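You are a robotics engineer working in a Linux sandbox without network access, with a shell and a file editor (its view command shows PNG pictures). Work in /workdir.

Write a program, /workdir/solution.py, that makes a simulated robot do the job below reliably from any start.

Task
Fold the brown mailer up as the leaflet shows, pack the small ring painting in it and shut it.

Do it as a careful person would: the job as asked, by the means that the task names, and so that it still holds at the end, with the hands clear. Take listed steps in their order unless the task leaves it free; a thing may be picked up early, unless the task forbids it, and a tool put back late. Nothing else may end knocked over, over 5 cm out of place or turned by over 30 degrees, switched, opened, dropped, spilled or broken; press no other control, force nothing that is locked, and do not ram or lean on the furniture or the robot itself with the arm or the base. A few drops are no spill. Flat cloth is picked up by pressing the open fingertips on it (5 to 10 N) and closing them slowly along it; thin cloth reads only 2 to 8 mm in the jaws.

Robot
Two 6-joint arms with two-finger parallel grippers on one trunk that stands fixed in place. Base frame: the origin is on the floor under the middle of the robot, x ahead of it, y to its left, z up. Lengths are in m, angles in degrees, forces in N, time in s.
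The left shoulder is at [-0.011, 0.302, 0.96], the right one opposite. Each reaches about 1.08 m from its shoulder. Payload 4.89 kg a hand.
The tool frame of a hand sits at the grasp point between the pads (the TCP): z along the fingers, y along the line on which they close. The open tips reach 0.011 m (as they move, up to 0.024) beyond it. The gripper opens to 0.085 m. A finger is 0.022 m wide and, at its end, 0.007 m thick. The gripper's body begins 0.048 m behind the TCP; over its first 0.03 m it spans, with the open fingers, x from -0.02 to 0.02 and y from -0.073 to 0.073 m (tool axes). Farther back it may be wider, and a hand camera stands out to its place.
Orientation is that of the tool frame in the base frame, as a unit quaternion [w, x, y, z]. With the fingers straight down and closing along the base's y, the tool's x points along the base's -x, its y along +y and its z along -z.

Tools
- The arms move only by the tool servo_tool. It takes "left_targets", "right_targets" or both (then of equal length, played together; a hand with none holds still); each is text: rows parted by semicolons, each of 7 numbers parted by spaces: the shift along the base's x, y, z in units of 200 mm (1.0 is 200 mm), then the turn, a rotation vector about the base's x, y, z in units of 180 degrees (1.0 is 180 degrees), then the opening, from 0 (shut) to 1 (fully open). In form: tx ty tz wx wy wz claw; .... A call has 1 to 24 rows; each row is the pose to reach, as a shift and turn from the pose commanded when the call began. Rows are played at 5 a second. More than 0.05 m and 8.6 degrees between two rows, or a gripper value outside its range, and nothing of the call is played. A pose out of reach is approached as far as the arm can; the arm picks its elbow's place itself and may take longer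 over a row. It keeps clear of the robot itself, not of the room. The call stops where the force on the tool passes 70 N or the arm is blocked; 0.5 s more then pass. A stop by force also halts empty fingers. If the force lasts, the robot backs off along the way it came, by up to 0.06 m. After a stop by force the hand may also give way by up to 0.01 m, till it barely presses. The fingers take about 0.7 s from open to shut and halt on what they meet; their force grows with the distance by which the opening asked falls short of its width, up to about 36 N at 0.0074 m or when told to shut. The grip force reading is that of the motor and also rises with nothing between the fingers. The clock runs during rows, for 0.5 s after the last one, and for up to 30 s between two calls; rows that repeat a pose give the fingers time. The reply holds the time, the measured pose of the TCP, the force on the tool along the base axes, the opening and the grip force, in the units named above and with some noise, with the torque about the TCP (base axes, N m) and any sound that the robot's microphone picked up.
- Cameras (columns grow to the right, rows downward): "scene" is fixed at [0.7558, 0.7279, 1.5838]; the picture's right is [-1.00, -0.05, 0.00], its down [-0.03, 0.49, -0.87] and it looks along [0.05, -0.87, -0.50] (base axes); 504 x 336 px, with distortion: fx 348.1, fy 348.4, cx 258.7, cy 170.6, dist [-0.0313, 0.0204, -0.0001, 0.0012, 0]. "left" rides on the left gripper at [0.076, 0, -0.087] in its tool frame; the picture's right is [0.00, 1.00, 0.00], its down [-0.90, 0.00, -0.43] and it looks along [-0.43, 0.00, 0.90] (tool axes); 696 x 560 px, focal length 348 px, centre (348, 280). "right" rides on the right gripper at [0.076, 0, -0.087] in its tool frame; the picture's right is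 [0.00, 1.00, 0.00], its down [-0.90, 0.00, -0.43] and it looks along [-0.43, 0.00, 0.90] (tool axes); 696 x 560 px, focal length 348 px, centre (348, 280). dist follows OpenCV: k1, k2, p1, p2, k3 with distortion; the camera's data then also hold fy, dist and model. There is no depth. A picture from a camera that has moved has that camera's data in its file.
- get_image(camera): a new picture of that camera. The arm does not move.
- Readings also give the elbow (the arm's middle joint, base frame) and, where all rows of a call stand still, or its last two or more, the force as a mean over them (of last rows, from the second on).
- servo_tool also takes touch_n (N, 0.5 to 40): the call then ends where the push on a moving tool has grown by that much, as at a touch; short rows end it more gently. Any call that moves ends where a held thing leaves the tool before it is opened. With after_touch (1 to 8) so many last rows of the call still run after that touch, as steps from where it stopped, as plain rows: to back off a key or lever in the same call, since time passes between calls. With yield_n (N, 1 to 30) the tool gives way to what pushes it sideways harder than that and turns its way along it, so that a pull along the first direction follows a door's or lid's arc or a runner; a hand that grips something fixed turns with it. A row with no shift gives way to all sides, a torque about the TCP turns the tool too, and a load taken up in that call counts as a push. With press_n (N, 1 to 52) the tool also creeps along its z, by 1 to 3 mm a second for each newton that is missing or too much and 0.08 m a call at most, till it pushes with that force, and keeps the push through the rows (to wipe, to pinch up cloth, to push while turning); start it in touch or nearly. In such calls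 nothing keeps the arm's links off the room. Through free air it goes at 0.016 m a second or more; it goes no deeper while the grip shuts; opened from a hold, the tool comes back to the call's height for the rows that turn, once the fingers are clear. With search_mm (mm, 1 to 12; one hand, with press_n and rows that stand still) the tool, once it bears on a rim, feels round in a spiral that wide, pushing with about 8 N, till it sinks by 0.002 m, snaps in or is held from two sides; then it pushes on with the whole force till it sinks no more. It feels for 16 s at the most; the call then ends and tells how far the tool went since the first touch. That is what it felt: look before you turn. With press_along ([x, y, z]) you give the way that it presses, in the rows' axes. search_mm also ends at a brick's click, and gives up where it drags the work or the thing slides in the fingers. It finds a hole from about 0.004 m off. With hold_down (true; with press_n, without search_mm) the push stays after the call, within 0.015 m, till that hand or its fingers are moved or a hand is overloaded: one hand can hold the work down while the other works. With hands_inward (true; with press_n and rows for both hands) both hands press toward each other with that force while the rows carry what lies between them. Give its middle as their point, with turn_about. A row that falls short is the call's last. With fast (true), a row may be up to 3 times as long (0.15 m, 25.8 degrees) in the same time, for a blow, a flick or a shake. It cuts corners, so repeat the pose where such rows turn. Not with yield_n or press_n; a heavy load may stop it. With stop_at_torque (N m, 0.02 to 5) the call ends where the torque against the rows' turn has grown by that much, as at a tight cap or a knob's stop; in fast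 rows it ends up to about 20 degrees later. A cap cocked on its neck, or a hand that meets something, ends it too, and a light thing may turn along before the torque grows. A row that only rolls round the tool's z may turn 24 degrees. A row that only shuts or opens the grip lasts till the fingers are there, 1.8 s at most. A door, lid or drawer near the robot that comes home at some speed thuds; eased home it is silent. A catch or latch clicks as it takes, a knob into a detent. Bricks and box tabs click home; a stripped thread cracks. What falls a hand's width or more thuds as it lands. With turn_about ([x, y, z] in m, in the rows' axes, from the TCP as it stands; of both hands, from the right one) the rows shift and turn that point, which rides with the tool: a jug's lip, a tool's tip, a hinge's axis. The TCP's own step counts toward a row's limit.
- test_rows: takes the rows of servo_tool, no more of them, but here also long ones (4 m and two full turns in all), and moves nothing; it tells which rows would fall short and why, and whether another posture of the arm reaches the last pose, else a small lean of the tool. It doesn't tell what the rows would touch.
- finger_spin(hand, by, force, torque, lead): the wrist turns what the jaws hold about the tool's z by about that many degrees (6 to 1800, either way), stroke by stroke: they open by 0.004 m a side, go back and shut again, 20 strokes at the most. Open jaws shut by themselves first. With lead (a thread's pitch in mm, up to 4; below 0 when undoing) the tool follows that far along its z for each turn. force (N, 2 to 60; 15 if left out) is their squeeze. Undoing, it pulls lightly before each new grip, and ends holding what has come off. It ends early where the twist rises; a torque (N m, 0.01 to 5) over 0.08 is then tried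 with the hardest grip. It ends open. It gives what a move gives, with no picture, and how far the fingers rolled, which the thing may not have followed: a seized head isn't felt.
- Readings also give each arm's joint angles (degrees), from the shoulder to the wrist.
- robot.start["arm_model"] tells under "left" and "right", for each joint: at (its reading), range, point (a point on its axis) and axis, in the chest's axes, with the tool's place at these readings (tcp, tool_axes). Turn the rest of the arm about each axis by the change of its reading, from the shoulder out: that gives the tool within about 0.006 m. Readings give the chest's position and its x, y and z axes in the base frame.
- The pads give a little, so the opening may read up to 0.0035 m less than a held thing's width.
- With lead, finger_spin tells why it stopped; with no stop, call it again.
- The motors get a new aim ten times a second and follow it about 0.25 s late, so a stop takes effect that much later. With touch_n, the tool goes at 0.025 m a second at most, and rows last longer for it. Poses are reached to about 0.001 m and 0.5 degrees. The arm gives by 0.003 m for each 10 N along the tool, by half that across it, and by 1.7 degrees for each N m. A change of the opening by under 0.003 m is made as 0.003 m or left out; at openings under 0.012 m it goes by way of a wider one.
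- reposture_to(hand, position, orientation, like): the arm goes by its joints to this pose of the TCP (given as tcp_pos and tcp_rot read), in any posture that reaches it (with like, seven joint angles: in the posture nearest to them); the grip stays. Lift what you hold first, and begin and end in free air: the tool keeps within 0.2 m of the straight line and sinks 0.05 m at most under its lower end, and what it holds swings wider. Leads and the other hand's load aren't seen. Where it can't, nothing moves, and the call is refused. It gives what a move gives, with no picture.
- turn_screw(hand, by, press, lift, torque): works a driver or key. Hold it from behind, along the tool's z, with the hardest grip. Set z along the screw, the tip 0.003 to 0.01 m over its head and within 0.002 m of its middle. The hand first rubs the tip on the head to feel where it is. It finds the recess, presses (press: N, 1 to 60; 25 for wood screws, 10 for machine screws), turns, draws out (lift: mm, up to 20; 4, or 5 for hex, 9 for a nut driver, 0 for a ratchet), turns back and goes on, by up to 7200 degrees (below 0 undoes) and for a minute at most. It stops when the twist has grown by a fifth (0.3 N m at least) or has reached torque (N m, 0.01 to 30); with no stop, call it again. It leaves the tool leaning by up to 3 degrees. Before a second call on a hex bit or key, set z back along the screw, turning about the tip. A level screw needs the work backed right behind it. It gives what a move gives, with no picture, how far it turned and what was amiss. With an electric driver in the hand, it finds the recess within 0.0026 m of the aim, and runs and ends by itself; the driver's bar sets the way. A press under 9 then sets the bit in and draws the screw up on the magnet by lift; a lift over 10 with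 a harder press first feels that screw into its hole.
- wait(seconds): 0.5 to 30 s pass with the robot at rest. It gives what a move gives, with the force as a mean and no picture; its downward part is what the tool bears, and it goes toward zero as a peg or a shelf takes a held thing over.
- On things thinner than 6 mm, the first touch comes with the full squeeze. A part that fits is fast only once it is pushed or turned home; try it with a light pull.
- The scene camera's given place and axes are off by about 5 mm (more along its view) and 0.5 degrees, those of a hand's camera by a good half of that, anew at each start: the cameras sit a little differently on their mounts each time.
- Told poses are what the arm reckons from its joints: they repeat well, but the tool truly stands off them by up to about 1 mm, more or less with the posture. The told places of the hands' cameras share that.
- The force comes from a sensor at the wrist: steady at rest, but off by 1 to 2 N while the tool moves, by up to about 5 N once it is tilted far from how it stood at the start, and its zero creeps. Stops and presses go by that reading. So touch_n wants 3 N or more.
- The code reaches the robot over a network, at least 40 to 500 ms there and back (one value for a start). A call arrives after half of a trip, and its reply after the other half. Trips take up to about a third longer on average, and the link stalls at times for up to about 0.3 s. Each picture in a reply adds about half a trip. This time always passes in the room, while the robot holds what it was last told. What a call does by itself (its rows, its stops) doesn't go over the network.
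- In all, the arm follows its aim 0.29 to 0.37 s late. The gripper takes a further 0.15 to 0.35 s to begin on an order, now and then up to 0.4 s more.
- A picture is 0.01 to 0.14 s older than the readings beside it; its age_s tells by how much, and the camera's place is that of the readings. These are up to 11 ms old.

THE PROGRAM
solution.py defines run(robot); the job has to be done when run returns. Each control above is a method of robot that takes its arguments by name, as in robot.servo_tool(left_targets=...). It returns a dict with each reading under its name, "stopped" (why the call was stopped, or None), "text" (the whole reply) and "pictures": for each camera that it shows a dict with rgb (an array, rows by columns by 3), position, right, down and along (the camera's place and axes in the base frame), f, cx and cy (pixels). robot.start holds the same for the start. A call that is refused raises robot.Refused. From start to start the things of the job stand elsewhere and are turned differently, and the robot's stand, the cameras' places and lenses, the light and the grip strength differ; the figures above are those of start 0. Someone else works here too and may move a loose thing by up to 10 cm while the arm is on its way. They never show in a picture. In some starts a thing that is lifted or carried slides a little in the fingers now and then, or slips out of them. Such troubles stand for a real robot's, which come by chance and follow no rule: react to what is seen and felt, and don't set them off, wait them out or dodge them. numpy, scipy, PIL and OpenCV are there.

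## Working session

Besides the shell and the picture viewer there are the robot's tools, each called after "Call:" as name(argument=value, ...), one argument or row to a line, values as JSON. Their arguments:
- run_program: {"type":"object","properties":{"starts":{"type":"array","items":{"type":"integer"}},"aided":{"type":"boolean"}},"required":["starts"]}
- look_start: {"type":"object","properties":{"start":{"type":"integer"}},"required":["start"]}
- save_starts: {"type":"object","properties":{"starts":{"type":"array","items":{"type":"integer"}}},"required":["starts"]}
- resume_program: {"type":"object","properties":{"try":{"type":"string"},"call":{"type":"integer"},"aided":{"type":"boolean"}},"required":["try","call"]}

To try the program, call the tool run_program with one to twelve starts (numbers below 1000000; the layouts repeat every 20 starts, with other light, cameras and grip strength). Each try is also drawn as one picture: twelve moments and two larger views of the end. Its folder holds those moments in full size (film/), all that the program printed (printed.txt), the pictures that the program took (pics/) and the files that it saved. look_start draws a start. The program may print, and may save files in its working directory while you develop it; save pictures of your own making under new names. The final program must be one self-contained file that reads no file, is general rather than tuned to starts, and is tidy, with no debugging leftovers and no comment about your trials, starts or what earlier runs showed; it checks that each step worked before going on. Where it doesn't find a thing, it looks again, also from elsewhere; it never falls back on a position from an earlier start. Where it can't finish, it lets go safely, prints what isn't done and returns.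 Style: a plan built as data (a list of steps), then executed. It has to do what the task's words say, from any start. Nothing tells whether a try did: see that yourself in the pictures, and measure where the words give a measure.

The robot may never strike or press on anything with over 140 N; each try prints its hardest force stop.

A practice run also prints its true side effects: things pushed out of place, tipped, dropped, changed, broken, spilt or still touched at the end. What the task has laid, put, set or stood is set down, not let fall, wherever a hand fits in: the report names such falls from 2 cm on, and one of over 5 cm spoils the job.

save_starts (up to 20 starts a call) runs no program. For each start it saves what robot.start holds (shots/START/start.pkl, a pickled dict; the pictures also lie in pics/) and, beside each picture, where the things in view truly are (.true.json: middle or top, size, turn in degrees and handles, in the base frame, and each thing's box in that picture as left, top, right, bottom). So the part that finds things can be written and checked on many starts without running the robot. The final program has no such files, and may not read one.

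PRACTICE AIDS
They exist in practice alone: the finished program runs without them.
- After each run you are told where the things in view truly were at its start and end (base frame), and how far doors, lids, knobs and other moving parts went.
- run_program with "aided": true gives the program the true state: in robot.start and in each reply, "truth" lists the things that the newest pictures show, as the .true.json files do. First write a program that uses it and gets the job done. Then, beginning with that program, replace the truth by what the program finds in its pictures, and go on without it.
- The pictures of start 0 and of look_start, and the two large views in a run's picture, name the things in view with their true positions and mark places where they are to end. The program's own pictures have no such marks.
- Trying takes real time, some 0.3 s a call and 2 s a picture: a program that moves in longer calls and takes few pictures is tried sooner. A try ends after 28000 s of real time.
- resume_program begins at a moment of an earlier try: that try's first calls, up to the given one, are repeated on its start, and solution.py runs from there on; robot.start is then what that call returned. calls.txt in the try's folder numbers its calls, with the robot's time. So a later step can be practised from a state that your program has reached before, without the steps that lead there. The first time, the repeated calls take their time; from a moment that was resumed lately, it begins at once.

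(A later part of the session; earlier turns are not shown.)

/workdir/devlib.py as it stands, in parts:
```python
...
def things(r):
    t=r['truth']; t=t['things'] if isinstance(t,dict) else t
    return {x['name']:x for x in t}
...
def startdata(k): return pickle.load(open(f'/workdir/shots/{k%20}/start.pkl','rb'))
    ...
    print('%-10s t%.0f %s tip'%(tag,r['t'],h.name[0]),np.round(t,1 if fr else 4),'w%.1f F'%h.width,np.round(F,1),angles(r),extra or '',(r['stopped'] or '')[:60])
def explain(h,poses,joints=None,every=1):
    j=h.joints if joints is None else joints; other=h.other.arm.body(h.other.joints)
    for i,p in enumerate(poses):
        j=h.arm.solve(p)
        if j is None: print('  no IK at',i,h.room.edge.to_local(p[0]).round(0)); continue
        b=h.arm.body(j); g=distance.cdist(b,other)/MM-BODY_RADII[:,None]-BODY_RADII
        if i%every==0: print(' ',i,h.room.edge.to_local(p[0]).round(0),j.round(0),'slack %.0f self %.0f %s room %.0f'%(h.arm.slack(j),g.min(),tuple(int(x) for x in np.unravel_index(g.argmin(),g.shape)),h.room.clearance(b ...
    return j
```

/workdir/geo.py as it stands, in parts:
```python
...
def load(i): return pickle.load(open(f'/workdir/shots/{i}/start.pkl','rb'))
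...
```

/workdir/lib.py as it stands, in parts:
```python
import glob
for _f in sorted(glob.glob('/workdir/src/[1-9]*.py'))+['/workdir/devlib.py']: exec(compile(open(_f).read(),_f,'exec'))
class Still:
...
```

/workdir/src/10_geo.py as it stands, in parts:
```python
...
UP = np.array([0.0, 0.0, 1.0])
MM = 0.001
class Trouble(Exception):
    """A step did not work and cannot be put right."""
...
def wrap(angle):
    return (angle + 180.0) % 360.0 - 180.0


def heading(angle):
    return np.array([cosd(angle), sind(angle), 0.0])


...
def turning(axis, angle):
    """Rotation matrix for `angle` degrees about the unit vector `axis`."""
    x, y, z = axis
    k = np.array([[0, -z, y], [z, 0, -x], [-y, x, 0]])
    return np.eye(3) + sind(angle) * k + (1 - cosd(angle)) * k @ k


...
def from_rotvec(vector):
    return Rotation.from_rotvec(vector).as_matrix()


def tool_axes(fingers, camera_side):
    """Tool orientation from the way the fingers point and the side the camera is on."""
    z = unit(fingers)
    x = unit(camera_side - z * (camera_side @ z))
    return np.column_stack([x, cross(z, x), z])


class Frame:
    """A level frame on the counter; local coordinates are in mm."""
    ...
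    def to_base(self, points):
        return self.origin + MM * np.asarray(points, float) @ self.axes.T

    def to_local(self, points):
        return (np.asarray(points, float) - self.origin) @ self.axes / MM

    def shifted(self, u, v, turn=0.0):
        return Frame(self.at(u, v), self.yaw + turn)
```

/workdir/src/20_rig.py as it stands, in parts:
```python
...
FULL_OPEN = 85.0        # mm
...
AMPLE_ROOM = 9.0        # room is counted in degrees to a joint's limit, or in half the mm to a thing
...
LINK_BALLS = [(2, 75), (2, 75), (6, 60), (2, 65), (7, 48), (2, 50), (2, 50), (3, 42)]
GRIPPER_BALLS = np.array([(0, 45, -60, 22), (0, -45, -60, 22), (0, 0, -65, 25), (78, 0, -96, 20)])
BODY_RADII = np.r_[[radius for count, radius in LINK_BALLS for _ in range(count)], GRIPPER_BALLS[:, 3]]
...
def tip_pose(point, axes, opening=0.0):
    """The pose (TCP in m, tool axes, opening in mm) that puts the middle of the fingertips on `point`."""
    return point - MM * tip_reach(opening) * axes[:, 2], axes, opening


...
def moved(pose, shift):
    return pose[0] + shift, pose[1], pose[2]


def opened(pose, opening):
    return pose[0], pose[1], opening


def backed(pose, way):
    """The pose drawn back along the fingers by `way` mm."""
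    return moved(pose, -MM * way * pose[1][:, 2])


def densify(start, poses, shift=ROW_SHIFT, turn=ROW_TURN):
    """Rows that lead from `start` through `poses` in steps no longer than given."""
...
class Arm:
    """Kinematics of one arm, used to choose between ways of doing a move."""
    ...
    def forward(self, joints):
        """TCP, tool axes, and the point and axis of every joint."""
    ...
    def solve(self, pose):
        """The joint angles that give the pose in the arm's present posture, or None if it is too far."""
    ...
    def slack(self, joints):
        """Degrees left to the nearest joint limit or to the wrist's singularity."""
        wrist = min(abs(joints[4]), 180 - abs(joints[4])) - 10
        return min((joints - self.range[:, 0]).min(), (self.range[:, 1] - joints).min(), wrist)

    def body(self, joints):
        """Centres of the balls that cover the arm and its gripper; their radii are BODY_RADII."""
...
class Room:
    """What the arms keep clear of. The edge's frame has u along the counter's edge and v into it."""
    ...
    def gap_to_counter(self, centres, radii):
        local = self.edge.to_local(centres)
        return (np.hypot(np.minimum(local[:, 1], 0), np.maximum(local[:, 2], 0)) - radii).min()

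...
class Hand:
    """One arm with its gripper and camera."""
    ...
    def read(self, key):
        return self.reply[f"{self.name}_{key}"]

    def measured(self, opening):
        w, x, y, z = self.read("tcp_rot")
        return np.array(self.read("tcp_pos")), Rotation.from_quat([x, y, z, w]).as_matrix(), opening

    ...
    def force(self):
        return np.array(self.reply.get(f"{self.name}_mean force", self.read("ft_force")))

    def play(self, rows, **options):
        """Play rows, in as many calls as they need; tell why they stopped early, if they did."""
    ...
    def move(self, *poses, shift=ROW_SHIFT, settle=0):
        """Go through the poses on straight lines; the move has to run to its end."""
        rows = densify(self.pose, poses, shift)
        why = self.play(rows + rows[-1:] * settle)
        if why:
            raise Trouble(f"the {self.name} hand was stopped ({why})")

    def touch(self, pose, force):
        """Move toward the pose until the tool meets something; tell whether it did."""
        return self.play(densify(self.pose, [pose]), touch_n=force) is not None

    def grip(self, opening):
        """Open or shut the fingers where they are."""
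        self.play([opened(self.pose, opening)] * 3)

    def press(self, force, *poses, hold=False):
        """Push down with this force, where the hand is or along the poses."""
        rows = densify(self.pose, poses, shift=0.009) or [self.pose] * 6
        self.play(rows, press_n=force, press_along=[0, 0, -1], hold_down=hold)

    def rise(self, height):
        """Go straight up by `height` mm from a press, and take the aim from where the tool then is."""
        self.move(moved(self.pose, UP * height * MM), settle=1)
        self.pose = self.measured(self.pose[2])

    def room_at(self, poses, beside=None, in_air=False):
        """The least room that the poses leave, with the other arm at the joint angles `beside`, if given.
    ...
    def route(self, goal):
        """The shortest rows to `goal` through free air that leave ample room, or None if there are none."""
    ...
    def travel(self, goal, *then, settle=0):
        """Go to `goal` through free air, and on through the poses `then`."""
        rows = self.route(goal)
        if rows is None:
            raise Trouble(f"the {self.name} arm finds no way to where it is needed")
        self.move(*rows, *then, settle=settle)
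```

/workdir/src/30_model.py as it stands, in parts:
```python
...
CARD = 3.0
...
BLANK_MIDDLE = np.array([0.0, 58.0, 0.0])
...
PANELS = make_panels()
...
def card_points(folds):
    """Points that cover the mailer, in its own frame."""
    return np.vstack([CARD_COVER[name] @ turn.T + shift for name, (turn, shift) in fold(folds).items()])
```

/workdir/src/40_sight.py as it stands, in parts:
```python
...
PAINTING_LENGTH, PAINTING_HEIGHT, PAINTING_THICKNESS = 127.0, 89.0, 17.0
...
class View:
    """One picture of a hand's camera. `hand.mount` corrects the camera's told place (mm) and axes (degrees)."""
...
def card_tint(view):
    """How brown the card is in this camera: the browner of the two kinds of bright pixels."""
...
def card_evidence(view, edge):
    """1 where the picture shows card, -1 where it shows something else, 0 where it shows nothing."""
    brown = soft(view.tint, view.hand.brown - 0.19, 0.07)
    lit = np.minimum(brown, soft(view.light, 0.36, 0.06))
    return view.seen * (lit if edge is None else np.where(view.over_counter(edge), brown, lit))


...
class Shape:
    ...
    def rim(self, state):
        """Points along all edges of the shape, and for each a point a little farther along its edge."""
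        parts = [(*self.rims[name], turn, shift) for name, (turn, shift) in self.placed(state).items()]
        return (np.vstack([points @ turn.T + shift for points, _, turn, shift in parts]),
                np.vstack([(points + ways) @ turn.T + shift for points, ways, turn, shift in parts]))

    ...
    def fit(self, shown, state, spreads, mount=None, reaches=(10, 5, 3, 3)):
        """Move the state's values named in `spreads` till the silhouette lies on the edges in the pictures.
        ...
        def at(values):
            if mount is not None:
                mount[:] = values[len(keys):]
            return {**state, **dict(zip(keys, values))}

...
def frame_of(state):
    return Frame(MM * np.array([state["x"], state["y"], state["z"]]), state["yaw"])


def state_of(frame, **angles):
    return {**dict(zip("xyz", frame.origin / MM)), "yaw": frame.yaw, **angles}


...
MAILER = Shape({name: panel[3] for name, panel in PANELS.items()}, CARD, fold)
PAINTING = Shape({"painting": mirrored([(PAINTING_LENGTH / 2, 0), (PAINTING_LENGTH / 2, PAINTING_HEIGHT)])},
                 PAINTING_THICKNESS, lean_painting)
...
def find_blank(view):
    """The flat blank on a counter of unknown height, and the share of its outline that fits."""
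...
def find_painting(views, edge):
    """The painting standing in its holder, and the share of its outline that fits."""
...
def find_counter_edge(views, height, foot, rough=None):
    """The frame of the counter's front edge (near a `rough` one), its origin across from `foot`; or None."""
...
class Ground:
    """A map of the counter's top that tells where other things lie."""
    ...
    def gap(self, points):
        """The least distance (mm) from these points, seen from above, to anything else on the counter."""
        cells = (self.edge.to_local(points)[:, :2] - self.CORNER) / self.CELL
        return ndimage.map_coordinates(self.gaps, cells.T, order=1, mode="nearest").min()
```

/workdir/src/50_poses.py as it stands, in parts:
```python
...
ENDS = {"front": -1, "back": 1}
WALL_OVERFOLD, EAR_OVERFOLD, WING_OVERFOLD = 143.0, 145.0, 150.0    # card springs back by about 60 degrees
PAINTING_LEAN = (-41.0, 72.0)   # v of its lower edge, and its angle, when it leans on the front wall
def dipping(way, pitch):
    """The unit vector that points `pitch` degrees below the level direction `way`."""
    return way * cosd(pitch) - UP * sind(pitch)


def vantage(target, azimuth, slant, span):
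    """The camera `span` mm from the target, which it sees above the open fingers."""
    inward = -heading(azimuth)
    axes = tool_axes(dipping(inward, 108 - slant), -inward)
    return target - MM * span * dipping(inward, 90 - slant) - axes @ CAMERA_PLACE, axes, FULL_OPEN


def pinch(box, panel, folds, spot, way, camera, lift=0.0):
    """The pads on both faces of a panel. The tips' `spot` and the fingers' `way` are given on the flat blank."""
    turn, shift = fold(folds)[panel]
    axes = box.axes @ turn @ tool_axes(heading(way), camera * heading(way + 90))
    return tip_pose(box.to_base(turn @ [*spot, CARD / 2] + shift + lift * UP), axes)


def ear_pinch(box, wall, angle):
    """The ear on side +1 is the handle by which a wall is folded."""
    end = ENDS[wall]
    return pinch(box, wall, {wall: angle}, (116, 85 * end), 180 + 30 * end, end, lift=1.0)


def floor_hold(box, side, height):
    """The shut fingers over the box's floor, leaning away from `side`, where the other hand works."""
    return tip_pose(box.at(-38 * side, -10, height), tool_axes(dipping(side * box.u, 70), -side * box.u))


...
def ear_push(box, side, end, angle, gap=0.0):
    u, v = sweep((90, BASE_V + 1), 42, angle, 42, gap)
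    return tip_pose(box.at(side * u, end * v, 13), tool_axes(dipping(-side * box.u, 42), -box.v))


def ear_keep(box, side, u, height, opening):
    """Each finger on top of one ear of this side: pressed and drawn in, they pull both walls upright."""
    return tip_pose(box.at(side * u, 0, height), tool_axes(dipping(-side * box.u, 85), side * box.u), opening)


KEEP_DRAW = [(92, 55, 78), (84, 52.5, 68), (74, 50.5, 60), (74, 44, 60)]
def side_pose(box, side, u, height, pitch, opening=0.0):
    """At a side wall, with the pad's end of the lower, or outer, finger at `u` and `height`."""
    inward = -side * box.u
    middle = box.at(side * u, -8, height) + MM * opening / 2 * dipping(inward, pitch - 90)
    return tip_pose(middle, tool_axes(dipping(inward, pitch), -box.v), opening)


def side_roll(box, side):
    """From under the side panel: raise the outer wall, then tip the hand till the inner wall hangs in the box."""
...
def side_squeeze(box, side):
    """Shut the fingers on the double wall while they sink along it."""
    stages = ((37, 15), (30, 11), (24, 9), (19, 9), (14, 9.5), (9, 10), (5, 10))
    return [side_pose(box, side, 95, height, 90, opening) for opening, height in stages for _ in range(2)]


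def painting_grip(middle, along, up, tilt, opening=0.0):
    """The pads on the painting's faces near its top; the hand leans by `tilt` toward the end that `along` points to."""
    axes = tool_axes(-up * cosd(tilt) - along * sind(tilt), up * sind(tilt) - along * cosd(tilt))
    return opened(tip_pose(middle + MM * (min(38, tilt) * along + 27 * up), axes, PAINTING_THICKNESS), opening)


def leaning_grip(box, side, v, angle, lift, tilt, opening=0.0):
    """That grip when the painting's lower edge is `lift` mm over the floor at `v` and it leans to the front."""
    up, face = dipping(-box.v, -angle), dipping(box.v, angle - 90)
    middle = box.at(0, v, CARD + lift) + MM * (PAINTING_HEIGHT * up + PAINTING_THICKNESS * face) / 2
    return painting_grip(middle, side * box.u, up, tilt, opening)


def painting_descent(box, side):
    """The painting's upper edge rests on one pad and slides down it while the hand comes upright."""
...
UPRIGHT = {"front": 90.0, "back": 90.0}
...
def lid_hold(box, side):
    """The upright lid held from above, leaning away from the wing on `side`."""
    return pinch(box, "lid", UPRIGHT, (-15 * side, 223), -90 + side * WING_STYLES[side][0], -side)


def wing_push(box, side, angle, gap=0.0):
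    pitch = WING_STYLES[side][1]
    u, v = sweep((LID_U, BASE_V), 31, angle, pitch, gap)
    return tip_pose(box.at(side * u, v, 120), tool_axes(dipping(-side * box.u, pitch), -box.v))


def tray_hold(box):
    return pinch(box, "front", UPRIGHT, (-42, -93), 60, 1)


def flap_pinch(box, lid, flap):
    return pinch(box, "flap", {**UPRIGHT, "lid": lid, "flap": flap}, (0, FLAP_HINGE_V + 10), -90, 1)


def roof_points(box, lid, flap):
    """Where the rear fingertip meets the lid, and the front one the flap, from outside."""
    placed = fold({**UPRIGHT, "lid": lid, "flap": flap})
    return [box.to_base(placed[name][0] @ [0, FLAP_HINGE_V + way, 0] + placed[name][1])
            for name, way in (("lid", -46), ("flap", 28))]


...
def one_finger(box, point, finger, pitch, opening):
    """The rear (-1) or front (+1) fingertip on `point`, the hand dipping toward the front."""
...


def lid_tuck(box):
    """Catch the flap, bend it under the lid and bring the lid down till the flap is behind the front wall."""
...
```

```bash
cd /workdir && python3 - <<'EOF'
p='src/40_sight.py'; s=open(p).read()
s=s.replace("def state_of(frame, **angles):","def state_of(frame, angles):")
open(p,'w').write(s)
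p='src/20_rig.py'; s=open(p).read()
s=s.replace('''    def grip(self, opening):''','''    def approach(self, pose):
        """Go to the pose, giving up at the first touch."""
        if self.touch(pose, 9):
            raise Trouble(f"the {self.name} hand met something on its way")

    def grip(self, opening):''')
s=s.replace("GRIPPER_BALLS = np.array([(0, 45, -60, 22), (0, -45, -60, 22), (0, 0, -65, 25), (78, 0, -96, 20)])","GRIPPER_BALLS = np.array([(0, 45, -60, 22), (0, -45, -60, 22), (0, 0, -68, 22), (48, 0, -98, 18), (78, 0, -96, 20)])")
open(p,'w').write(s)
EOF
cat > src/60_job.py <<'EOF'


# ---------------------------------------------------------------- what the robot knows

class Job:
    """The hands, and what the right hand's camera has shown of the mailer, the painting and the counter."""

    def __init__(self, robot):
        self.robot, self.room = robot, Room()
        self.left, self.right = Hand(robot, "left", self.room), Hand(robot, "right", self.room)
        self.left.other, self.right.other = self.right, self.left
        self.box, self.folds = None, {}
        self.painting, self.packed = None, None
        self.ground, self.first_views, self.height_felt = None, None, False
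        self.stations = {}

    @property
    def edge(self):
        return self.room.edge

    def note_mailer(self, state):
        self.box, self.folds = frame_of(state), {name: state[name] for name in PANELS if name in state}
        self.room.things["mailer"] = self.box.to_base(card_points(self.folds))

    def note_painting(self, state):
        self.painting = state
        self.room.things["painting"] = PAINTING.rim(state)[0][::3]

    def picture(self):
        return View(self.robot.get_image(camera="right")["pictures"]["right"], self.right)

    def view_of(self, target, azimuth=-90, span=430):
        """A picture of the target, from as near to this azimuth (from the counter's edge) as the arm gets."""
        for turn, slant in sorted(itertools.product(range(-120, 121, 15), (18, 30, 42)),
                                  key=lambda option: abs(option[0]) + 3 * option[1]):
            pose = vantage(target, self.edge.yaw + azimuth + turn, slant, span)
            if self.right.room_at([pose], self.left.joints, in_air=True) > 5 and self.right.route(pose):
                self.right.travel(pose, settle=1)
                return self.picture()
        raise Trouble("the right hand's camera cannot get a view")

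    def recognise(self, view, hoped):
        """The mailer's state in the picture, with or without the folds `hoped` for; None if it does not show."""
        return None

    def look(self, hoped=None):
        """Find the mailer anew, from elsewhere and farther off if need be."""
        middle = self.room.things["mailer"].mean(axis=0)
        for azimuth, span in ((-90, 430), (-45, 430), (-135, 430), (-90, 560)):
            state = self.recognise(self.view_of(middle, azimuth, span), hoped or {})
            if state:
                return self.note_mailer(state)
        raise Trouble("the mailer is not to be seen")

    def confirm(self):
        """Glance at the mailer before a hand closes in: it has to lie where it was seen."""
        return None
EOF
cat > src/70_moving.py <<'EOF'


# ---------------------------------------------------------------- finding things and moving the mailer about

WORK_DEPTH = 70.0   # mm from the counter's edge to the mailer's middle: a finger then fits under its near side
PRESSED_TIP = 2.2   # mm above the counter that a fingertip reads when it presses on the flat card
SPOTS = [("front", (45, -88)), ("front", (116, -85)), ("base", (182, -28)), ("base", (182, 28)),
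         ("back", (120, 86)), ("lid", (103, 190)), ("flap", (45, 256)), ("flap", (0, 256))]


def glimpse_blank(job):
    """The first sight of the blank and the counter's edge; the hand turns and tips till it has both."""
    hand, view = job.right, View(job.robot.start["pictures"]["right"], job.right)
    start = hand.pose
    for tip, turn in ((0, 0), (20, 0), (20, 45), (20, -45), (35, 0), (0, 0)):
        if tip or turn or hand.pose is not start:
            hand.move((start[0], turning(UP, turn) @ turning([0, -1, 0], tip) @ start[1], FULL_OPEN), settle=1)
            view = job.picture()
        hand.brown = card_tint(view)
        state, share = find_blank(view)
        job.room.edge = find_counter_edge([view], MM * state["z"], job.left.arm.base) if share > 0.6 else None
        if job.edge:
            return job.note_mailer(state)
    raise Trouble("no flat mailer is to be seen on the counter")


def adjust_camera(job, height=None):
    """Correct the camera's mount so that all first views agree on the blank, at this height if it is known."""
    views, state = job.first_views
    spreads = dict(x=20, y=20, yaw=5, **({"z": 20} if height is None else {}))
    state, share = MAILER.fit([(view, card_evidence(view, job.edge)) for view in views],
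                              state if height is None else {**state, "z": height / MM}, spreads, job.right.mount)
    if share < 0.7:
        raise Trouble("the pictures disagree on where the mailer lies")
    above = [view for view in views if job.edge.to_local(view.told_place)[1] > -30] or views
    edge = find_counter_edge(above, MM * state["z"], job.left.arm.base, job.edge) or job.edge
    job.room.edge = Frame([*edge.origin[:2], MM * state["z"]], edge.yaw)
    job.first_views = views, state


def survey(job):
    """Look the counter over, from several sides."""
    job.right.mount[:] = 0
    if job.box is None:
        glimpse_blank(job)
    else:
        job.look()
    middle = job.box.to_base(BLANK_MIDDLE)
    views = [job.view_of(middle + MM * along * job.edge.u, azimuth)
             for along, azimuth in ((0, 0), (200, -90), (-220, -90), (0, -180))]
    job.first_views = views, state_of(job.box, {})
    adjust_camera(job)
    job.note_mailer(job.first_views[1])
    job.ground = Ground(job.edge, *job.first_views)
    for along in (None, -350, 350, -500, 500):
        if along:
            views = [job.view_of(middle + MM * along * job.edge.u, azimuth) for azimuth in (-120, -60)]
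        state, share = find_painting(views, job.edge)
        if share > 0.22:
            return job.note_painting(state)
    raise Trouble("the painting is not to be seen")


def take_hold(job, hand, pose, opening, stand_off, thickness=CARD):
    """Close in along the fingers and grip."""
    ready = opened(pose, opening)
    hand.travel(backed(ready, stand_off), settle=1)
    job.confirm()
    hand.approach(ready)
    hand.grip(0)
    if abs(hand.width - thickness) > 0.5 + thickness / 4:
        raise Trouble(f"the {hand.name} hand's fingers did not find what they were to hold")


def let_go(hand, opening, way):
    """Open the fingers and draw them back."""
    hand.grip(opening)
    hand.move(backed(hand.pose, way))


def press_floor(job, above, force):
    """The right hand's shut fingers come down on the card and press; `above` gives their pose for a height."""
    hand = job.right
    hand.travel(above(150), settle=1)
    job.confirm()
    hand.move(above(75))
    hand.approach(above(14))
    hand.touch(above(-6), 5)
    hand.press(force, hold=True)
    if hand.force[2] < force / 2 or abs(job.box.to_local(hand.tip)[2] - CARD) > 9:
        raise Trouble("the right hand did not come to bear on the card")


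def drag_blank(job):
    """Press on the flat blank and draw it to the counter's edge. The press also tells the counter's height."""
    hand, box = job.right, job.box
    station = job.edge.to_local(folding_station(job).to_base(BLANK_MIDDLE))[0]
    way = min((job.edge.at(station + along, WORK_DEPTH) - box.to_base(BLANK_MIDDLE) for along in range(-120, 161, 20)),
              key=lambda way: np.linalg.norm(way) / MM / 4 + crowding(
                  job, [Frame(box.origin + part * way, box.yaw) for part in np.linspace(0, 1, 8)]))
    spot = max(itertools.product((-40, 0, 40), (0, 30, 90)), key=lambda spot: -abs(job.edge.to_local(
        box.at(*spot) + way)[1] - WORK_DEPTH) - abs(spot[0]) - abs(spot[1] - 30))
    axes = max((tool_axes(dipping(job.edge.v, pitch), heading(job.edge.yaw + side))
                for pitch in (90, 80) for side in (-90, -45, -135, 0)),
               key=lambda axes: min(AMPLE_ROOM, hand.room_at(
                   [tip_pose(box.at(*spot, height), axes) for height in (150, 0)], job.left.joints)))
    press_floor(job, lambda height: tip_pose(box.at(*spot, height), axes), 17)
    height = hand.tip[2]
    hand.press(17, moved(hand.pose, 1.1 * way), hold=True)
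    height = min(height, hand.tip[2]) - MM * PRESSED_TIP
    hand.rise(20)
    if not job.height_felt:
        adjust_camera(job, height)
        job.height_felt = True
    job.note_mailer(state_of(Frame([*(box.origin + way)[:2], job.edge.origin[2]], box.yaw), job.folds))
    hand.move(moved(hand.pose, 0.07 * UP))


def crowding(job, frames, folds=None):
    """A cost for how near the mailer comes to other things in these places."""
    points = card_points(job.folds if folds is None else folds)
    short = [max(0.0, 25 - job.ground.gap(frame.to_base(points))) for frame in frames]
    return 5 * (max(short) + np.mean(short))


def course(job, goal, turn, middle, via=None):
    """The mailer's places on its way to the goal. It turns about its point `middle`: at `via`, or as it goes."""
    stops = [(job.box.to_base(middle), 0)] + ([] if via is None else [(via, 0), (via, turn)])
    stops += [(goal.to_base(middle), turn)]
    frames = [job.box]
    for (first, turned), (last, to_turn) in zip(stops, stops[1:]):
        count = int(np.ceil(max(np.linalg.norm(last - first) / 0.02, abs(to_turn - turned) / 7)))
        frames += [Frame(first + part * (last - first), job.box.yaw + turned + part * (to_turn - turned)).shifted(
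            -middle[0], -middle[1]) for part in np.arange(1, count + 1) / max(count, 1)]
    return frames


def blank_grips(job, frames):
    """Ways for the left hand to pinch the overhanging blank, each with its poses for as long as it overhangs."""
    card, depths = card_points({}), None
    for (panel, (u, v)), side, way, camera in itertools.product(SPOTS, (1, -1), range(0, 360, 15), (1, -1)):
        count = len(list(itertools.takewhile(
            lambda frame: job.edge.to_local(frame.at(side * u, v))[1] < -22
            and abs(wrap(frame.yaw + way - job.edge.yaw - 90)) < 55, frames)))
        if count > 1:
            poses = [pinch(frame, panel, {}, (side * u, v), way, camera, lift=0.7) for frame in frames[:count]]
            centres = frames[0].to_local(poses[0][0] + MM * GRIPPER_BALLS[:, :3] @ poses[0][1].T)
            if (distance.cdist(centres, card).min(axis=1) - GRIPPER_BALLS[:, 3]).min() > 14:
                yield poses


def wall_grips(job, frames):
    """Ways for the right hand to carry the box along by its front wall."""
    return ([pinch(frame, "front", job.folds, (0, -82), 90, camera, lift=0.5) for frame in frames] for camera in (1, -1))


def stroke(job, goal):
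    """Slide the mailer toward the goal, as far as one grip takes it."""
    flat = job.folds.get("front", 0) < 45
    hand, grips, middle = (job.left, blank_grips, BLANK_MIDDLE) if flat else (job.right, wall_grips, np.zeros(3))
    turn, along = wrap(goal.yaw - job.box.yaw), job.edge.to_local(goal.to_base(middle))[0]
    vias = [None] + [job.edge.at(along + u, depth) for u in range(-120, 161, 20)
                     for depth in ([WORK_DEPTH] if flat else [WORK_DEPTH, 50, 130])]
    courses = [course(job, goal, way, middle, via) for via in vias for way in (turn, turn - np.sign(turn) * 360)]
    for frames in sorted(courses, key=lambda frames: 3 * len(frames) + crowding(job, frames))[:12]:
        best = (0, -np.inf, None)
        for poses in sorted(grips(job, frames), key=len, reverse=True):
            if len(poses) < best[0] or best[:2] >= (len(poses), AMPLE_ROOM):
                break
            rooms = np.minimum.accumulate([min(AMPLE_ROOM, hand.room_at([backed(pose, 90), pose, poses[i - (i > 0)]],
                                                                        hand.other.joints))
                                           for i, pose in enumerate(poses)])
            count = int((rooms > 4).sum())
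            best = max(best, (count, rooms[count - 1], poses[:count]), key=lambda option: option[:2])
        if best[0] >= min(4, len(frames)):
            take_hold(job, hand, best[2][0], 32, 90)
            hand.move(*best[2][1:])
            job.note_mailer(state_of(frames[best[0] - 1], job.folds))
            return let_go(hand, 30, 90)
    raise Trouble("no grip is found that would move the mailer on")


def bring(job, goal):
    """Slide the mailer about till it is seen at the goal."""
    for _ in range(8):
        miss = job.edge.to_local(job.box.origin) - job.edge.to_local(goal.origin)
        if abs(miss[0]) < 20 and abs(miss[1]) < 8 and abs(wrap(job.box.yaw - goal.yaw)) < 4:
            return
        if not job.folds and job.edge.to_local(job.box.to_base(BLANK_MIDDLE))[1] > WORK_DEPTH + 30:
            drag_blank(job)
        else:
            stroke(job, goal)
        job.look()
    raise Trouble("the mailer does not get to where it is needed")


def room_for(job, tasks):
    """The least room that the tasks leave: each is a hand, its poses, and the pose of the other hand meanwhile."""
    room = AMPLE_ROOM + 6
    for hand, poses, other in tasks:
        beside = None if other is None else hand.other.arm.solve(other)
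        room = min(room, hand.room_at(poses, beside))
    return room


def folding_station(job, side=1):
    """Where the tray is folded: at the counter's edge, with this side toward the robot."""
    def station(along, side):
        return Frame(job.edge.at(along, WORK_DEPTH), job.edge.yaw - 90 * side)

    def merit(along):
        box = station(along, 1)
        tasks = [(job.left, [ear_pinch(box, wall, angle) for angle in (0, 70, WALL_OVERFOLD)], None) for wall in ENDS]
        for near in (1, -1):
            box = station(along, near)
            hold, keep = floor_hold(box, near, CARD), ear_keep(box, -near, *KEEP_DRAW[-1])
            tasks += [(job.right, [floor_hold(box, near, 150), hold], None), (job.right, [keep], None),
                      (job.left, [ear_push(box, near, end, 90) for end in (1, -1)], hold),
                      (job.left, side_roll(box, near)[::4], hold if near > 0 else keep)]
        walled = {"front": 81, "back": 81}
        return (10 * room_for(job, tasks) - crowding(job, [station(along, 1)], {})
                - crowding(job, [Frame(box.origin, yaw) for yaw in range(0, 360, 20)], walled) / 3)

    if "folding" not in job.stations:
        here = job.edge.to_local(job.box.origin)[0]
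        job.stations["folding"] = max(here + np.arange(-300, 301, 20), key=lambda u: merit(u) - abs(u - here) / 20)
    return station(job.stations["folding"], side)


def turned_station(job):
    return folding_station(job, -1)


def closing_station(job):
    """Where the box is packed and shut: there both hands reach its lid, and the painting can be brought in."""
    def merit(box):
        flap = [flap_pinch(box, 0, 0), flap_pinch(box, -18, 104)]
        tasks = [(job.right, flap, tray_hold(box)), (job.left, [backed(tray_hold(box), 60), tray_hold(box)], None),
                 (job.right, lid_tuck(box)[::2], None)]
        for side in (1, -1):
            holder, hold = job.left if side > 0 else job.right, lid_hold(box, side)
            tasks += [(holder, [backed(hold, 90), hold], None),
                      (holder.other, [wing_push(box, side, 0, 50), wing_push(box, side, WING_OVERFOLD)], hold)]
        room = room_for(job, tasks)
        if room > 0:
            room = min(room, laying_side(job, box)[0], standing_side(job, box, hand, tilt)[0])
        return 10 * room - crowding(job, [box]) - abs(wrap(box.yaw - job.edge.yaw - 60)) / 3

    if "closing" not in job.stations:
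        hand, tilt, _ = painting_pick(job)
        job.stations["closing"] = max((Frame(job.edge.at(job.stations["folding"] + along, WORK_DEPTH), job.edge.yaw + turn)
                                       for along in range(-120, 181, 30) for turn in range(15, 106, 15)), key=merit)
    return job.stations["closing"]
EOF
cat > src/80_skills.py <<'EOF'


# ---------------------------------------------------------------- folding, packing and shutting

def fold_wall(job, wall):
    """The left hand takes the wall by its ear, bends it well past upright and eases it back."""
    hand, box, start = job.left, job.box, job.folds.get(wall, 0.0)
    take_hold(job, hand, ear_pinch(box, wall, start), 36, 70)
    hand.move(*[ear_pinch(box, wall, angle) for angle in np.linspace(start, WALL_OVERFOLD, 20)[1:]], settle=15)
    hand.move(*[ear_pinch(box, wall, angle) for angle in np.linspace(WALL_OVERFOLD, 86, 9)[1:]])
    hand.grip(25)
    hand.move(backed(hand.pose, 60), moved(backed(hand.pose, 60), 0.05 * box.u))


def hold_floor(job, side):
    box = job.box
    press_floor(job, lambda height: floor_hold(box, side, height), 20)


def leave_floor(job):
    job.right.rise(15)
    job.right.move(moved(job.right.pose, 0.13 * UP))


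def fold_ears(job, side):
    """The right hand holds the floor down; the left one sweeps both ears of this side into the box."""
    hand, box = job.left, job.box
    outward = MM * side * box.u
    hold_floor(job, side)
    for end in (1, -1):
        start = ear_push(box, side, end, 0, gap=16)
        arc = [ear_push(box, side, end, angle) for angle in np.linspace(0, EAR_OVERFOLD, 14)]
        hand.travel(moved(start, 60 * outward), start, *arc, settle=8)
        hand.move(moved(arc[-1], 125 * outward))
    hand.move(moved(hand.pose, 50 * outward))
    leave_floor(job)


def keep_ears(job, side):
    """With the box held by the near side panel, the right hand bears on the far ears and draws the walls upright."""
    hand, box = job.right, job.box
    take_hold(job, job.left, pinch(box, "base", {}, (188 * side, -8), 90 + 90 * side, side, lift=0.5), 32, 60)
    u, height, opening = KEEP_DRAW[0]
    hand.travel(ear_keep(box, -side, u, height + 70, opening), ear_keep(box, -side, u, height + 12, opening))
    for stage in KEEP_DRAW:
        hand.move(ear_keep(box, -side, *stage), shift=0.006, settle=1)
    if hand.force[2] < 6:
        raise Trouble("the right hand did not come to bear on the ears")
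    let_go(job.left, 32, 45)


def roll_side(job, side):
    """The left hand raises the side wall, rolls it over the ears and presses its tabs into the floor."""
    hand, box = job.left, job.box
    first = job.folds.get(("inner", -side), 0) < 45
    (keep_ears if first else hold_floor)(job, side)
    hand.travel(side_pose(box, side, 230, 20, 0), *side_roll(box, side))
    hand.move(side_pose(box, side, 95, 17, 90, 45), shift=0.008)
    if first:
        job.right.move(job.right.measured(job.right.pose[2]))
    hand.sounds = ""
    hand.move(*side_squeeze(box, side), settle=1)
    hand.grip(30)
    hand.move(side_pose(box, side, 105, 70, 90, 30), side_pose(box, side, 87, 66, 90), settle=3)
    hand.touch(side_pose(box, side, 87, 50, 90), 5)
    hand.press(22)
    hand.rise(30)
    hand.move(side_pose(box, side, 230, 100, 70))
    if first:
        job.right.move(opened(moved(job.right.pose, 0.012 * UP), 80))
    leave_floor(job)


def painting_pick(job):
    """The hand, tilt and pose with which the painting is best taken from its holder."""
    frame = frame_of(job.painting)

    def option(hand, end, tilt, skew):
        pose = painting_grip(frame.at(0, 0, PAINTING_HEIGHT / 2), heading(frame.yaw + end + skew), UP, tilt)
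        room = hand.room_at([backed(pose, 70), pose, moved(pose, 0.06 * UP)])
        return (3 * min(room, AMPLE_ROOM) - abs(skew) - abs(tilt - 40) / 8 - 2 * (hand is job.left),
                room, hand, tilt, pose)

    _, room, *pick = max((option(*choice) for choice in itertools.product(
        (job.right, job.left), (0, 180), range(20, 81, 10), range(-24, 25, 4))), key=lambda found: found[0])
    if room < 1:
        raise Trouble("the painting is out of reach")
    return pick


def standing_side(job, box, hand, tilt):
    """The room, and the side from which this hand best stands the painting in the box."""
    return max((min(AMPLE_ROOM + 6, hand.room_at([leaning_grip(box, side, *PAINTING_LEAN, lift, tilt)
                                                  for lift in (90, 0)])), side) for side in (1, -1))


def laying_poses(box, side):
    """The right hand takes the leaning painting from above and draws its foot to the back wall."""
    return [leaning_grip(box, side, v, angle, lift, 0)
            for v, angle, lift in ((*PAINTING_LEAN, 0), (-38, 72, 4), (0, 60, 4), (44, 45, 4), (44, 45, -4))]


def laying_side(job, box):
    """The room, and the side that the right hand's camera is best turned away from, to lay the painting down."""
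    return max((min(AMPLE_ROOM + 6, job.right.room_at(laying_poses(box, side) + painting_descent(box, side)[::3])), side)
               for side in (1, -1))


def stand_painting(job):
    """Take the painting from its holder and stand it in the box, leaning on the front wall."""
    box = job.box
    hand, tilt, grip = painting_pick(job)
    side = standing_side(job, box, hand, tilt)[1]
    take_hold(job, hand, grip, 50, 70, PAINTING_THICKNESS)
    corners = (job.room.things.pop("painting")[::6] - grip[0]) @ grip[1] / MM
    hand.load = np.c_[corners, np.full(len(corners), 6.0)]
    hand.move(moved(grip, 0.03 * UP), shift=0.01)
    hand.move(moved(grip, 0.06 * UP))
    hand.travel(painting_grip(box.at(0, -35, 120), side * box.u, UP, tilt),
                *[leaning_grip(box, side, *PAINTING_LEAN, lift, tilt) for lift in (30, 6)])
    hand.touch(leaning_grip(box, side, *PAINTING_LEAN, -4, tilt), 3)
    hand.load = hand.load[:0]
    let_go(hand, 34, 90)
    if hand is job.left:
        hand.move(moved(hand.pose, -0.12 * job.edge.v))


def lay_painting(job):
    """Lay the leaning painting flat on the box's floor."""
    hand, box = job.right, job.box
    side = laying_side(job, box)[1]
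    grip, *carry, down = laying_poses(box, side)
    take_hold(job, hand, grip, 36, 70, PAINTING_THICKNESS)
    hand.move(*carry, shift=0.02)
    hand.touch(down, 3)
    for pose in painting_descent(box, side):
        hand.move(pose, settle=1)
    clear = moved(hand.pose, -0.006 * box.v)
    hand.move(clear, moved(clear, 0.12 * UP))


def fold_wing(job, side):
    """One hand holds the lid while the other sweeps this wing in."""
    box = job.box
    holder, pusher = (job.left, job.right) if side > 0 else (job.right, job.left)
    start = wing_push(box, side, 0, gap=12)
    beside = moved(start, 0.045 * side * box.u)
    pusher.travel(moved(beside, -0.07 * box.v))
    take_hold(job, holder, lid_hold(box, side), 40, 90)
    pusher.move(beside, start, *[wing_push(box, side, angle) for angle in np.linspace(0, WING_OVERFOLD, 14)], settle=12)
    out = wing_push(box, side, 75, gap=25)
    pusher.move(wing_push(box, side, 110), wing_push(box, side, 75), out, moved(out, 0.06 * side * box.u))
    let_go(holder, 40, 90)
    job.left.move(moved(job.left.pose, -0.1 * job.edge.v))


def fold_flap(job):
    """The left hand holds the tray while the right one bends the flap over the lid's edge."""
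    hand, box = job.right, job.box
    hand.travel(backed(opened(flap_pinch(box, 0, 0), 36), 70))
    take_hold(job, job.left, tray_hold(box), 24, 60)
    take_hold(job, hand, flap_pinch(box, 0, 0), 36, 70)
    hand.move(*[flap_pinch(box, -18 * min(1, 1.5 * part), 104 * part) for part in np.arange(1, 15) / 14], settle=6)
    hand.move(flap_pinch(box, -9, 80), flap_pinch(box, 0, 58))
    let_go(hand, 30, 60)
    let_go(job.left, 24, 60)
    job.left.move(moved(job.left.pose, -0.1 * box.u))


def shut_lid(job):
    """Tuck the flap in behind the front wall and press the lid home."""
    hand, box = job.right, job.box
    first, *rest = lid_tuck(box)
    hand.travel(moved(first, 0.05 * UP), settle=1)
    job.confirm()
    hand.approach(moved(first, 0.002 * UP))
    for pose in rest:
        hand.move(pose, shift=0.012, settle=1)
    hand.touch(moved(one_finger(box, roof_points(box, 90, 90)[0], -1, 90, 70), -0.004 * UP), 8)
    hand.press(15)
    hand.rise(8)
    hand.move(moved(hand.pose, 0.08 * UP))
EOF
cat > src/90_plan.py <<'EOF'


# ---------------------------------------------------------------- the plan

# `folds` are the angles that the mailer's panels have to show once the step is done.
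Step = namedtuple("Step", "name station action arguments folds", defaults=(None, None, (), {}))


def ears(side):
    return {("front ear", side): 80.0, ("back ear", side): 80.0}


def side_wall(side):
    return {(name, side): 90.0 for name in ("outer", "top", "inner", "front ear", "back ear")} | UPRIGHT


PLAN = [
    Step("find the mailer and the painting", None, survey),
    Step("draw the blank to the counter's edge", None, drag_blank),
    Step("fold the front wall up", folding_station, fold_wall, ("front",), {"front": 81.0}),
    Step("fold the back wall up", folding_station, fold_wall, ("back",), {"back": 81.0}),
    Step("fold the first two ears in", folding_station, fold_ears, (1,), ears(1)),
    Step("fold the other two ears in", turned_station, fold_ears, (-1,), ears(-1)),
    Step("roll the first side wall over and lock it", turned_station, roll_side, (-1,), side_wall(-1)),
    Step("roll the other side wall over and lock it", folding_station, roll_side, (1,), side_wall(1)),
    Step("stand the painting in the box", closing_station, stand_painting),
    Step("lay the painting flat", None, lay_painting),
    Step("fold one wing of the lid in", closing_station, fold_wing, (1,), {("wing", 1): 84.0}),
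    Step("fold the other wing in", closing_station, fold_wing, (-1,), {("wing", -1): 84.0}),
    Step("fold the flap", closing_station, fold_flap, (), {"flap": 55.0}),
    Step("shut the lid", closing_station, shut_lid, (), {"lid": 90.0, "flap": 90.0}),
]
TRIES = 3


def withdraw(job):
    """Set down what is carried, let go, and draw both hands back."""
    for hand in (job.left, job.right):
        if len(hand.load):
            hand.touch(moved(hand.pose, -0.25 * UP), 5)
            hand.load = hand.load[:0]
        hand.pose = hand.measured(hand.pose[2])
        hand.grip(min(FULL_OPEN, hand.width + 20))
        hand.play(densify(hand.pose, [backed(hand.pose, 80)]))


def carry_out(job, step):
    """Do the step and see that it worked, trying again if it did not; tell whether it is done."""
    for attempt in range(TRIES):
        try:
            if attempt:
                withdraw(job)
                if job.ground:
                    job.look(step.folds)
            if step.station:
                bring(job, step.station(job))
            step.action(job, *step.arguments)
            if step.action is not survey:
                job.look(step.folds)
            wrong = [name for name, angle in step.folds.items() if abs(job.folds.get(name, 0) - angle) > 14]
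            if wrong:
                raise Trouble(f"not folded: {wrong}")
            return True
        except (Trouble, job.robot.Refused) as trouble:
            print(f"{step.name}: {trouble}")
    return False


def run(robot):
    job = Job(robot)
    for number, step in enumerate(PLAN):
        if not carry_out(job, step):
            withdraw(job)
            print("Not done: " + "; ".join(left.name for left in PLAN[number:]))
            return
    print("The mailer is folded, packed and shut.")
EOF
cat > fake.py <<'EOF'
from lib import *
import sys
class Fake:
    "kinematics only"
    class Refused(Exception): pass
    def __init__(s,k):
        s.start=startdata(k); s.t=0; s.state=dict(s.start); s.calls=0; s.pics=0; s.least={}
        s.arms={n:Arm(s.start['arm_model'][n],np.array(s.start['chest position'])) for n in ('left','right')}
        s.j={n:np.array(s.start[n+'_joint angles'])[s.arms[n].used] for n in s.arms}; s.bad=[]; s.job=None; s.gap=999; s.slack=999; s.cg=999
    def servo_tool(s,**kw):
        r={k:v for k,v in s.state.items() if k.startswith(('left_','right_','chest'))}; r['stopped']=None; s.calls+=1
        for n,a in s.arms.items():
            if n+'_targets' not in kw: continue
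            p0,R0,_,_=a.forward(s.j[n]); rows=[[float(x) for x in t.split()] for t in kw[n+'_targets'].split(';')]
            assert len(rows)<=24
            if kw.get('touch_n',9)<9: rows[-1]=[x*0.5 for x in rows[-1][:6]]+rows[-1][6:]; r['stopped']='touch'
            o='left' if n=='right' else 'right'; ob=s.arms[o].body(s.j[o])
            for x in rows:
                j=a.solve((p0+0.2*np.array(x[:3]),from_rotvec(np.pi*np.array(x[3:6]))@R0))
                if j is None or np.abs(j-s.j[n]).max()>60 or a.slack(j)<-3: r[n+' hand out of reach']='fake %s'%(None if j is None else j.round()); break
                s.j[n]=j; b=a.body(j); s.slack=min(s.slack,a.slack(j)); s.gap=min(s.gap,(distance.cdist(b,ob)/MM-BODY_RADII[:,None]-BODY_RADII).min()); s.cg=min(s.cg,s.job.room.gap_to_counter(b[4:],BODY_RADII[4:]))
            s.t+=0.2*len(rows)+0.9
            p,R,_,_=a.forward(s.j[n]); q=Rotation.from_matrix(R).as_quat(); w=rows[-1][6]*0.085
            r[n+'_tcp_pos']=p; r[n+'_tcp_rot']=q[[3,0,1,2]]; r[n+'_gripper_width']=max(w,s.thick); r[n+'_joint angles']=np.insert(s.j[n],2,0); r[n+'_ft_force']=[0,0,17]
        r['t']=s.t; s.state=r; return r
    thick=0.003
G=globals()
def survey_(job):
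    S=pickle.load(open(f'/workdir/shots/{job.robot.k}/survey.pkl','rb')); job.room.edge=Frame(*S['E']); job.note_mailer(S['box']); job.note_painting(S['painting'])
    job.ground=Ground.__new__(Ground); job.ground.edge=job.edge; job.ground.gaps=S['gaps']; job.height_felt=True; job.robot.job=job
def pic_(job): job.robot.pics+=1
Job.picture=pic_
Job.recognise=lambda job,view,hoped: state_of(job.box,{**job.folds,**hoped})
Job.confirm=lambda job: pic_(job)
_th=take_hold
def take_hold_(job,hand,pose,o,s,thickness=CARD):
    job.robot.thick=thickness*MM; _th(job,hand,pose,o,s,thickness); job.robot.thick=0.003
_st=stroke
def stroke_(job,goal):
    a=job.box; _st(job,goal); b=job.box; f=lambda x:'(%d,%d,%d)'%(*job.edge.to_local(x.origin)[:2],wrap(x.yaw-job.edge.yaw))
    job.robot.notes.append(f(b)+'g%d'%job.ground.gap(job.room.things['mailer']))
import lib
lib.take_hold=take_hold_; lib.stroke=stroke_
def fake(k,upto=99,quiet=False):
    r=Fake(k); r.k=k; r.notes=[]; job=Job(r); survey_(job); t=time.time(); out=[]
    for i,step in enumerate(PLAN[1:upto],1):
        r.gap=r.slack=r.cg=999
        try:
            if step.station: bring(job,step.station(job))
            step.action(job,*step.arguments); job.look(step.folds)
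        except Trouble as e:
            out.append('FAIL %d %s: %s'%(i,step.name,e)); break
        if r.gap<25 or r.slack<3 or r.cg<4: out.append('%d:arms %.0f slack %.0f counter %.0f'%(i,r.gap,r.slack,r.cg))
        if step.action is stand_painting: r.notes.append('P')
    print(k,'t=%.0f calls %d pics %d cpu %.0f'%(r.t,r.calls,r.pics,time.time()-t),' '.join(r.notes),'|','; '.join(out),flush=True)
    return job
if __name__=='__main__':
    for k in map(int,sys.argv[1:]): fake(k)
EOF
sed -i 's/    card, depths = card_points({}), None/    card = card_points({})/' src/70_moving.py
(./py fake.py 0 1 2 3 4 & ./py fake.py 5 6 7 8 9; wait) 2>&1 | tail -30
```

```text
5 t=505 calls 217 pics 35 cpu 8 (57,49,-69)g107 (42,70,-90)g123 (42,70,90)g141 (42,70,-90)g176 (42,70,60)g155 P | 12:arms 17 slack 17 counter 38; FAIL 13 shut the lid: the right arm finds no way to where it is needed
0 t=487 calls 210 pics 33 cpu 9 (-51,70,-90)g93 (-51,69,90)g118 (-51,69,-90)g143 (38,69,60)g215 P | 12:arms 18 slack 17 counter 38; FAIL 13 shut the lid: the right arm finds no way to where it is needed
6 t=500 calls 216 pics 35 cpu 7 (-18,19,-29)g58 (-22,70,-90)g46 (-22,69,90)g156 (-22,69,-90)g190 (37,69,60)g166 P | 12:arms 19 slack 17 counter 38; FAIL 13 shut the lid: the right arm finds no way to where it is needed
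1 t=507 calls 218 pics 35 cpu 11 (64,63,-83)g116 (65,69,-90)g126 (65,70,90)g145 (65,70,-90)g177 (65,70,60)g176 P | 12:arms 18 slack 19 counter 38; FAIL 13 shut the lid: the right arm finds no way to where it is needed
7 t=364 calls 152 pics 24 cpu 7 (0,50,-69)g98 (10,70,-90)g114 (10,70,90)g149 (10,70,-90)g183 (40,69,60)g169 | FAIL 8 stand the painting in the box: the right arm finds no way to where it is needed
2 t=516 calls 219 pics 35 cpu 9 (-12,44,-63)g90 (-13,70,-90)g126 (-13,70,90)g126 (-13,70,-90)g178 (46,70,60)g231 P | 12:arms 19 slack 18 counter 38; FAIL 13 shut the lid: the right arm finds no way to where it is needed
8 t=494 calls 213 pics 33 cpu 9 (-62,70,-90)g87 (-62,70,90)g136 (-62,70,-90)g168 (57,69,60)g146 P | 12:arms 19 slack 18 counter 38; FAIL 13 shut the lid: the right arm finds no way to where it is needed
3 t=516 calls 219 pics 35 cpu 10 (20,49,-69)g109 (0,70,-90)g120 (0,70,90)g139 (0,70,-90)g173 (60,70,60)g208 P | 12:arms 20 slack 19 counter 38; FAIL 13 shut the lid: the right arm finds no way to where it is needed
9 t=84 calls 46 pics 12 cpu 10 (434,13,12)g119 (430,12,-7)g129 (427,26,-42)g72 (434,49,-69)g31 (408,56,-76)g58 | FAIL 2 fold the front wall up: the left arm finds no way to where it is needed
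4 t=518 calls 224 pics 37 cpu 7 (43,18,26)g113 (-9,31,-48)g92 (-14,69,-90)g140 (-14,69,90)g164 (-14,69,-90)g198 (45,70,60)g230 P | 12:arms 19 slack 18 counter 38; FAIL 13 shut the lid: the right arm finds no way to where it is needed
```

```bash
cd /workdir && python3 - <<'EOF'
p='devlib.py'; s=open(p).read()
s=s[:s.index("def explain")]+'''def explain(h,poses):
    other=h.other.arm.body(h.other.joints)
    for i,p in enumerate(poses):
        j=h.arm.solve(p)
        if j is None: print('  no IK at',i,h.room.edge.to_local(p[0]).round(0)); continue
        b=h.arm.body(j); g=distance.cdist(b,other)/MM-BODY_RADII[:,None]-BODY_RADII
        print(' ',i,h.room.edge.to_local(p[0]).round(0),j.round(0),'slack %.0f self %.0f %s counter %.0f air %.0f'%(h.arm.slack(j),g.min(),tuple(int(x) for x in np.unravel_index(g.argmin(),g.shape)),h.room.gap_to_counter(b[4:],BODY_RADII[4:]),h.room_at([p],None,True)))
'''
open(p,'w').write(s)
p='fake.py'; s=open(p).read()
s=s.replace("import lib\n","""import lib
_tr=Hand.travel
def travel_(h,goal,*a,**k):
    try: _tr(h,goal,*a,**k)
    except Trouble:
        if os.environ.get('WHY'): explain(h,[h.pose,goal]); explain(h.other,[h.other.pose])
        raise
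Hand.travel=travel_
""")
open(p,'w').write(s)
EOF
WHY=1 ./py fake.py 2 7 9
```

```text
  0 [ 33.  21. 377.] [ 8. 21. 43. 64. 90. 53.] slack 41 self 210 (30, 22) counter 290 air 41
  no IK at 1 [-21. 109. 242.]
  0 [   8. -120.  106.] [ 27.  20.  96. 137.  68. -44.] slack 58 self 211 (22, 30) counter 179 air 40
2 t=516 calls 219 pics 35 cpu 8 (-12,44,-63)g90 (-13,70,-90)g126 (-13,70,90)g126 (-13,70,-90)g178 (46,70,60)g231 P | 12:arms 19 slack 18 counter 38; FAIL 13 shut the lid: the right arm finds no way to where it is needed
  0 [ 25.  22. 377.] [ 8. 22. 41. 63. 90. 53.] slack 39 self 200 (30, 22) counter 291 air 39
  1 [-249.    4.  155.] [  28.   45.   54.  127.  119. -138.] slack 37 self 22 (20, 30) counter 180 air 23
  0 [   2. -168.  123.] [  32.   14.   97.  131.   86. -102.] slack 67 self 200 (22, 30) counter 222 air 63
7 t=364 calls 152 pics 24 cpu 6 (0,50,-69)g98 (10,70,-90)g114 (10,70,90)g149 (10,70,-90)g183 (40,69,60)g169 | FAIL 8 stand the painting in the box: the right arm finds no way to where it is needed
  0 [ 558. -196.    2.] [ 68.  60.  54.  24. 158. -90.] slack 12 self 62 (20, 5) counter 192 air 12
  1 [ 476. -228.    2.] [ 68.  57. 109. 256. 157.  90.] slack 13 self 172 (9, 7) counter 266 air 13
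  0 [461.  12. 323.] [24. 23. 49. 71. 90. 24.] slack 47 self 62 (2, 20) counter 361 air 47
9 t=84 calls 46 pics 12 cpu 10 (434,13,12)g119 (430,12,-7)g129 (427,26,-42)g72 (434,49,-69)g31 (408,56,-76)g58 | FAIL 2 fold the front wall up: the left arm finds no way to where it is needed
```

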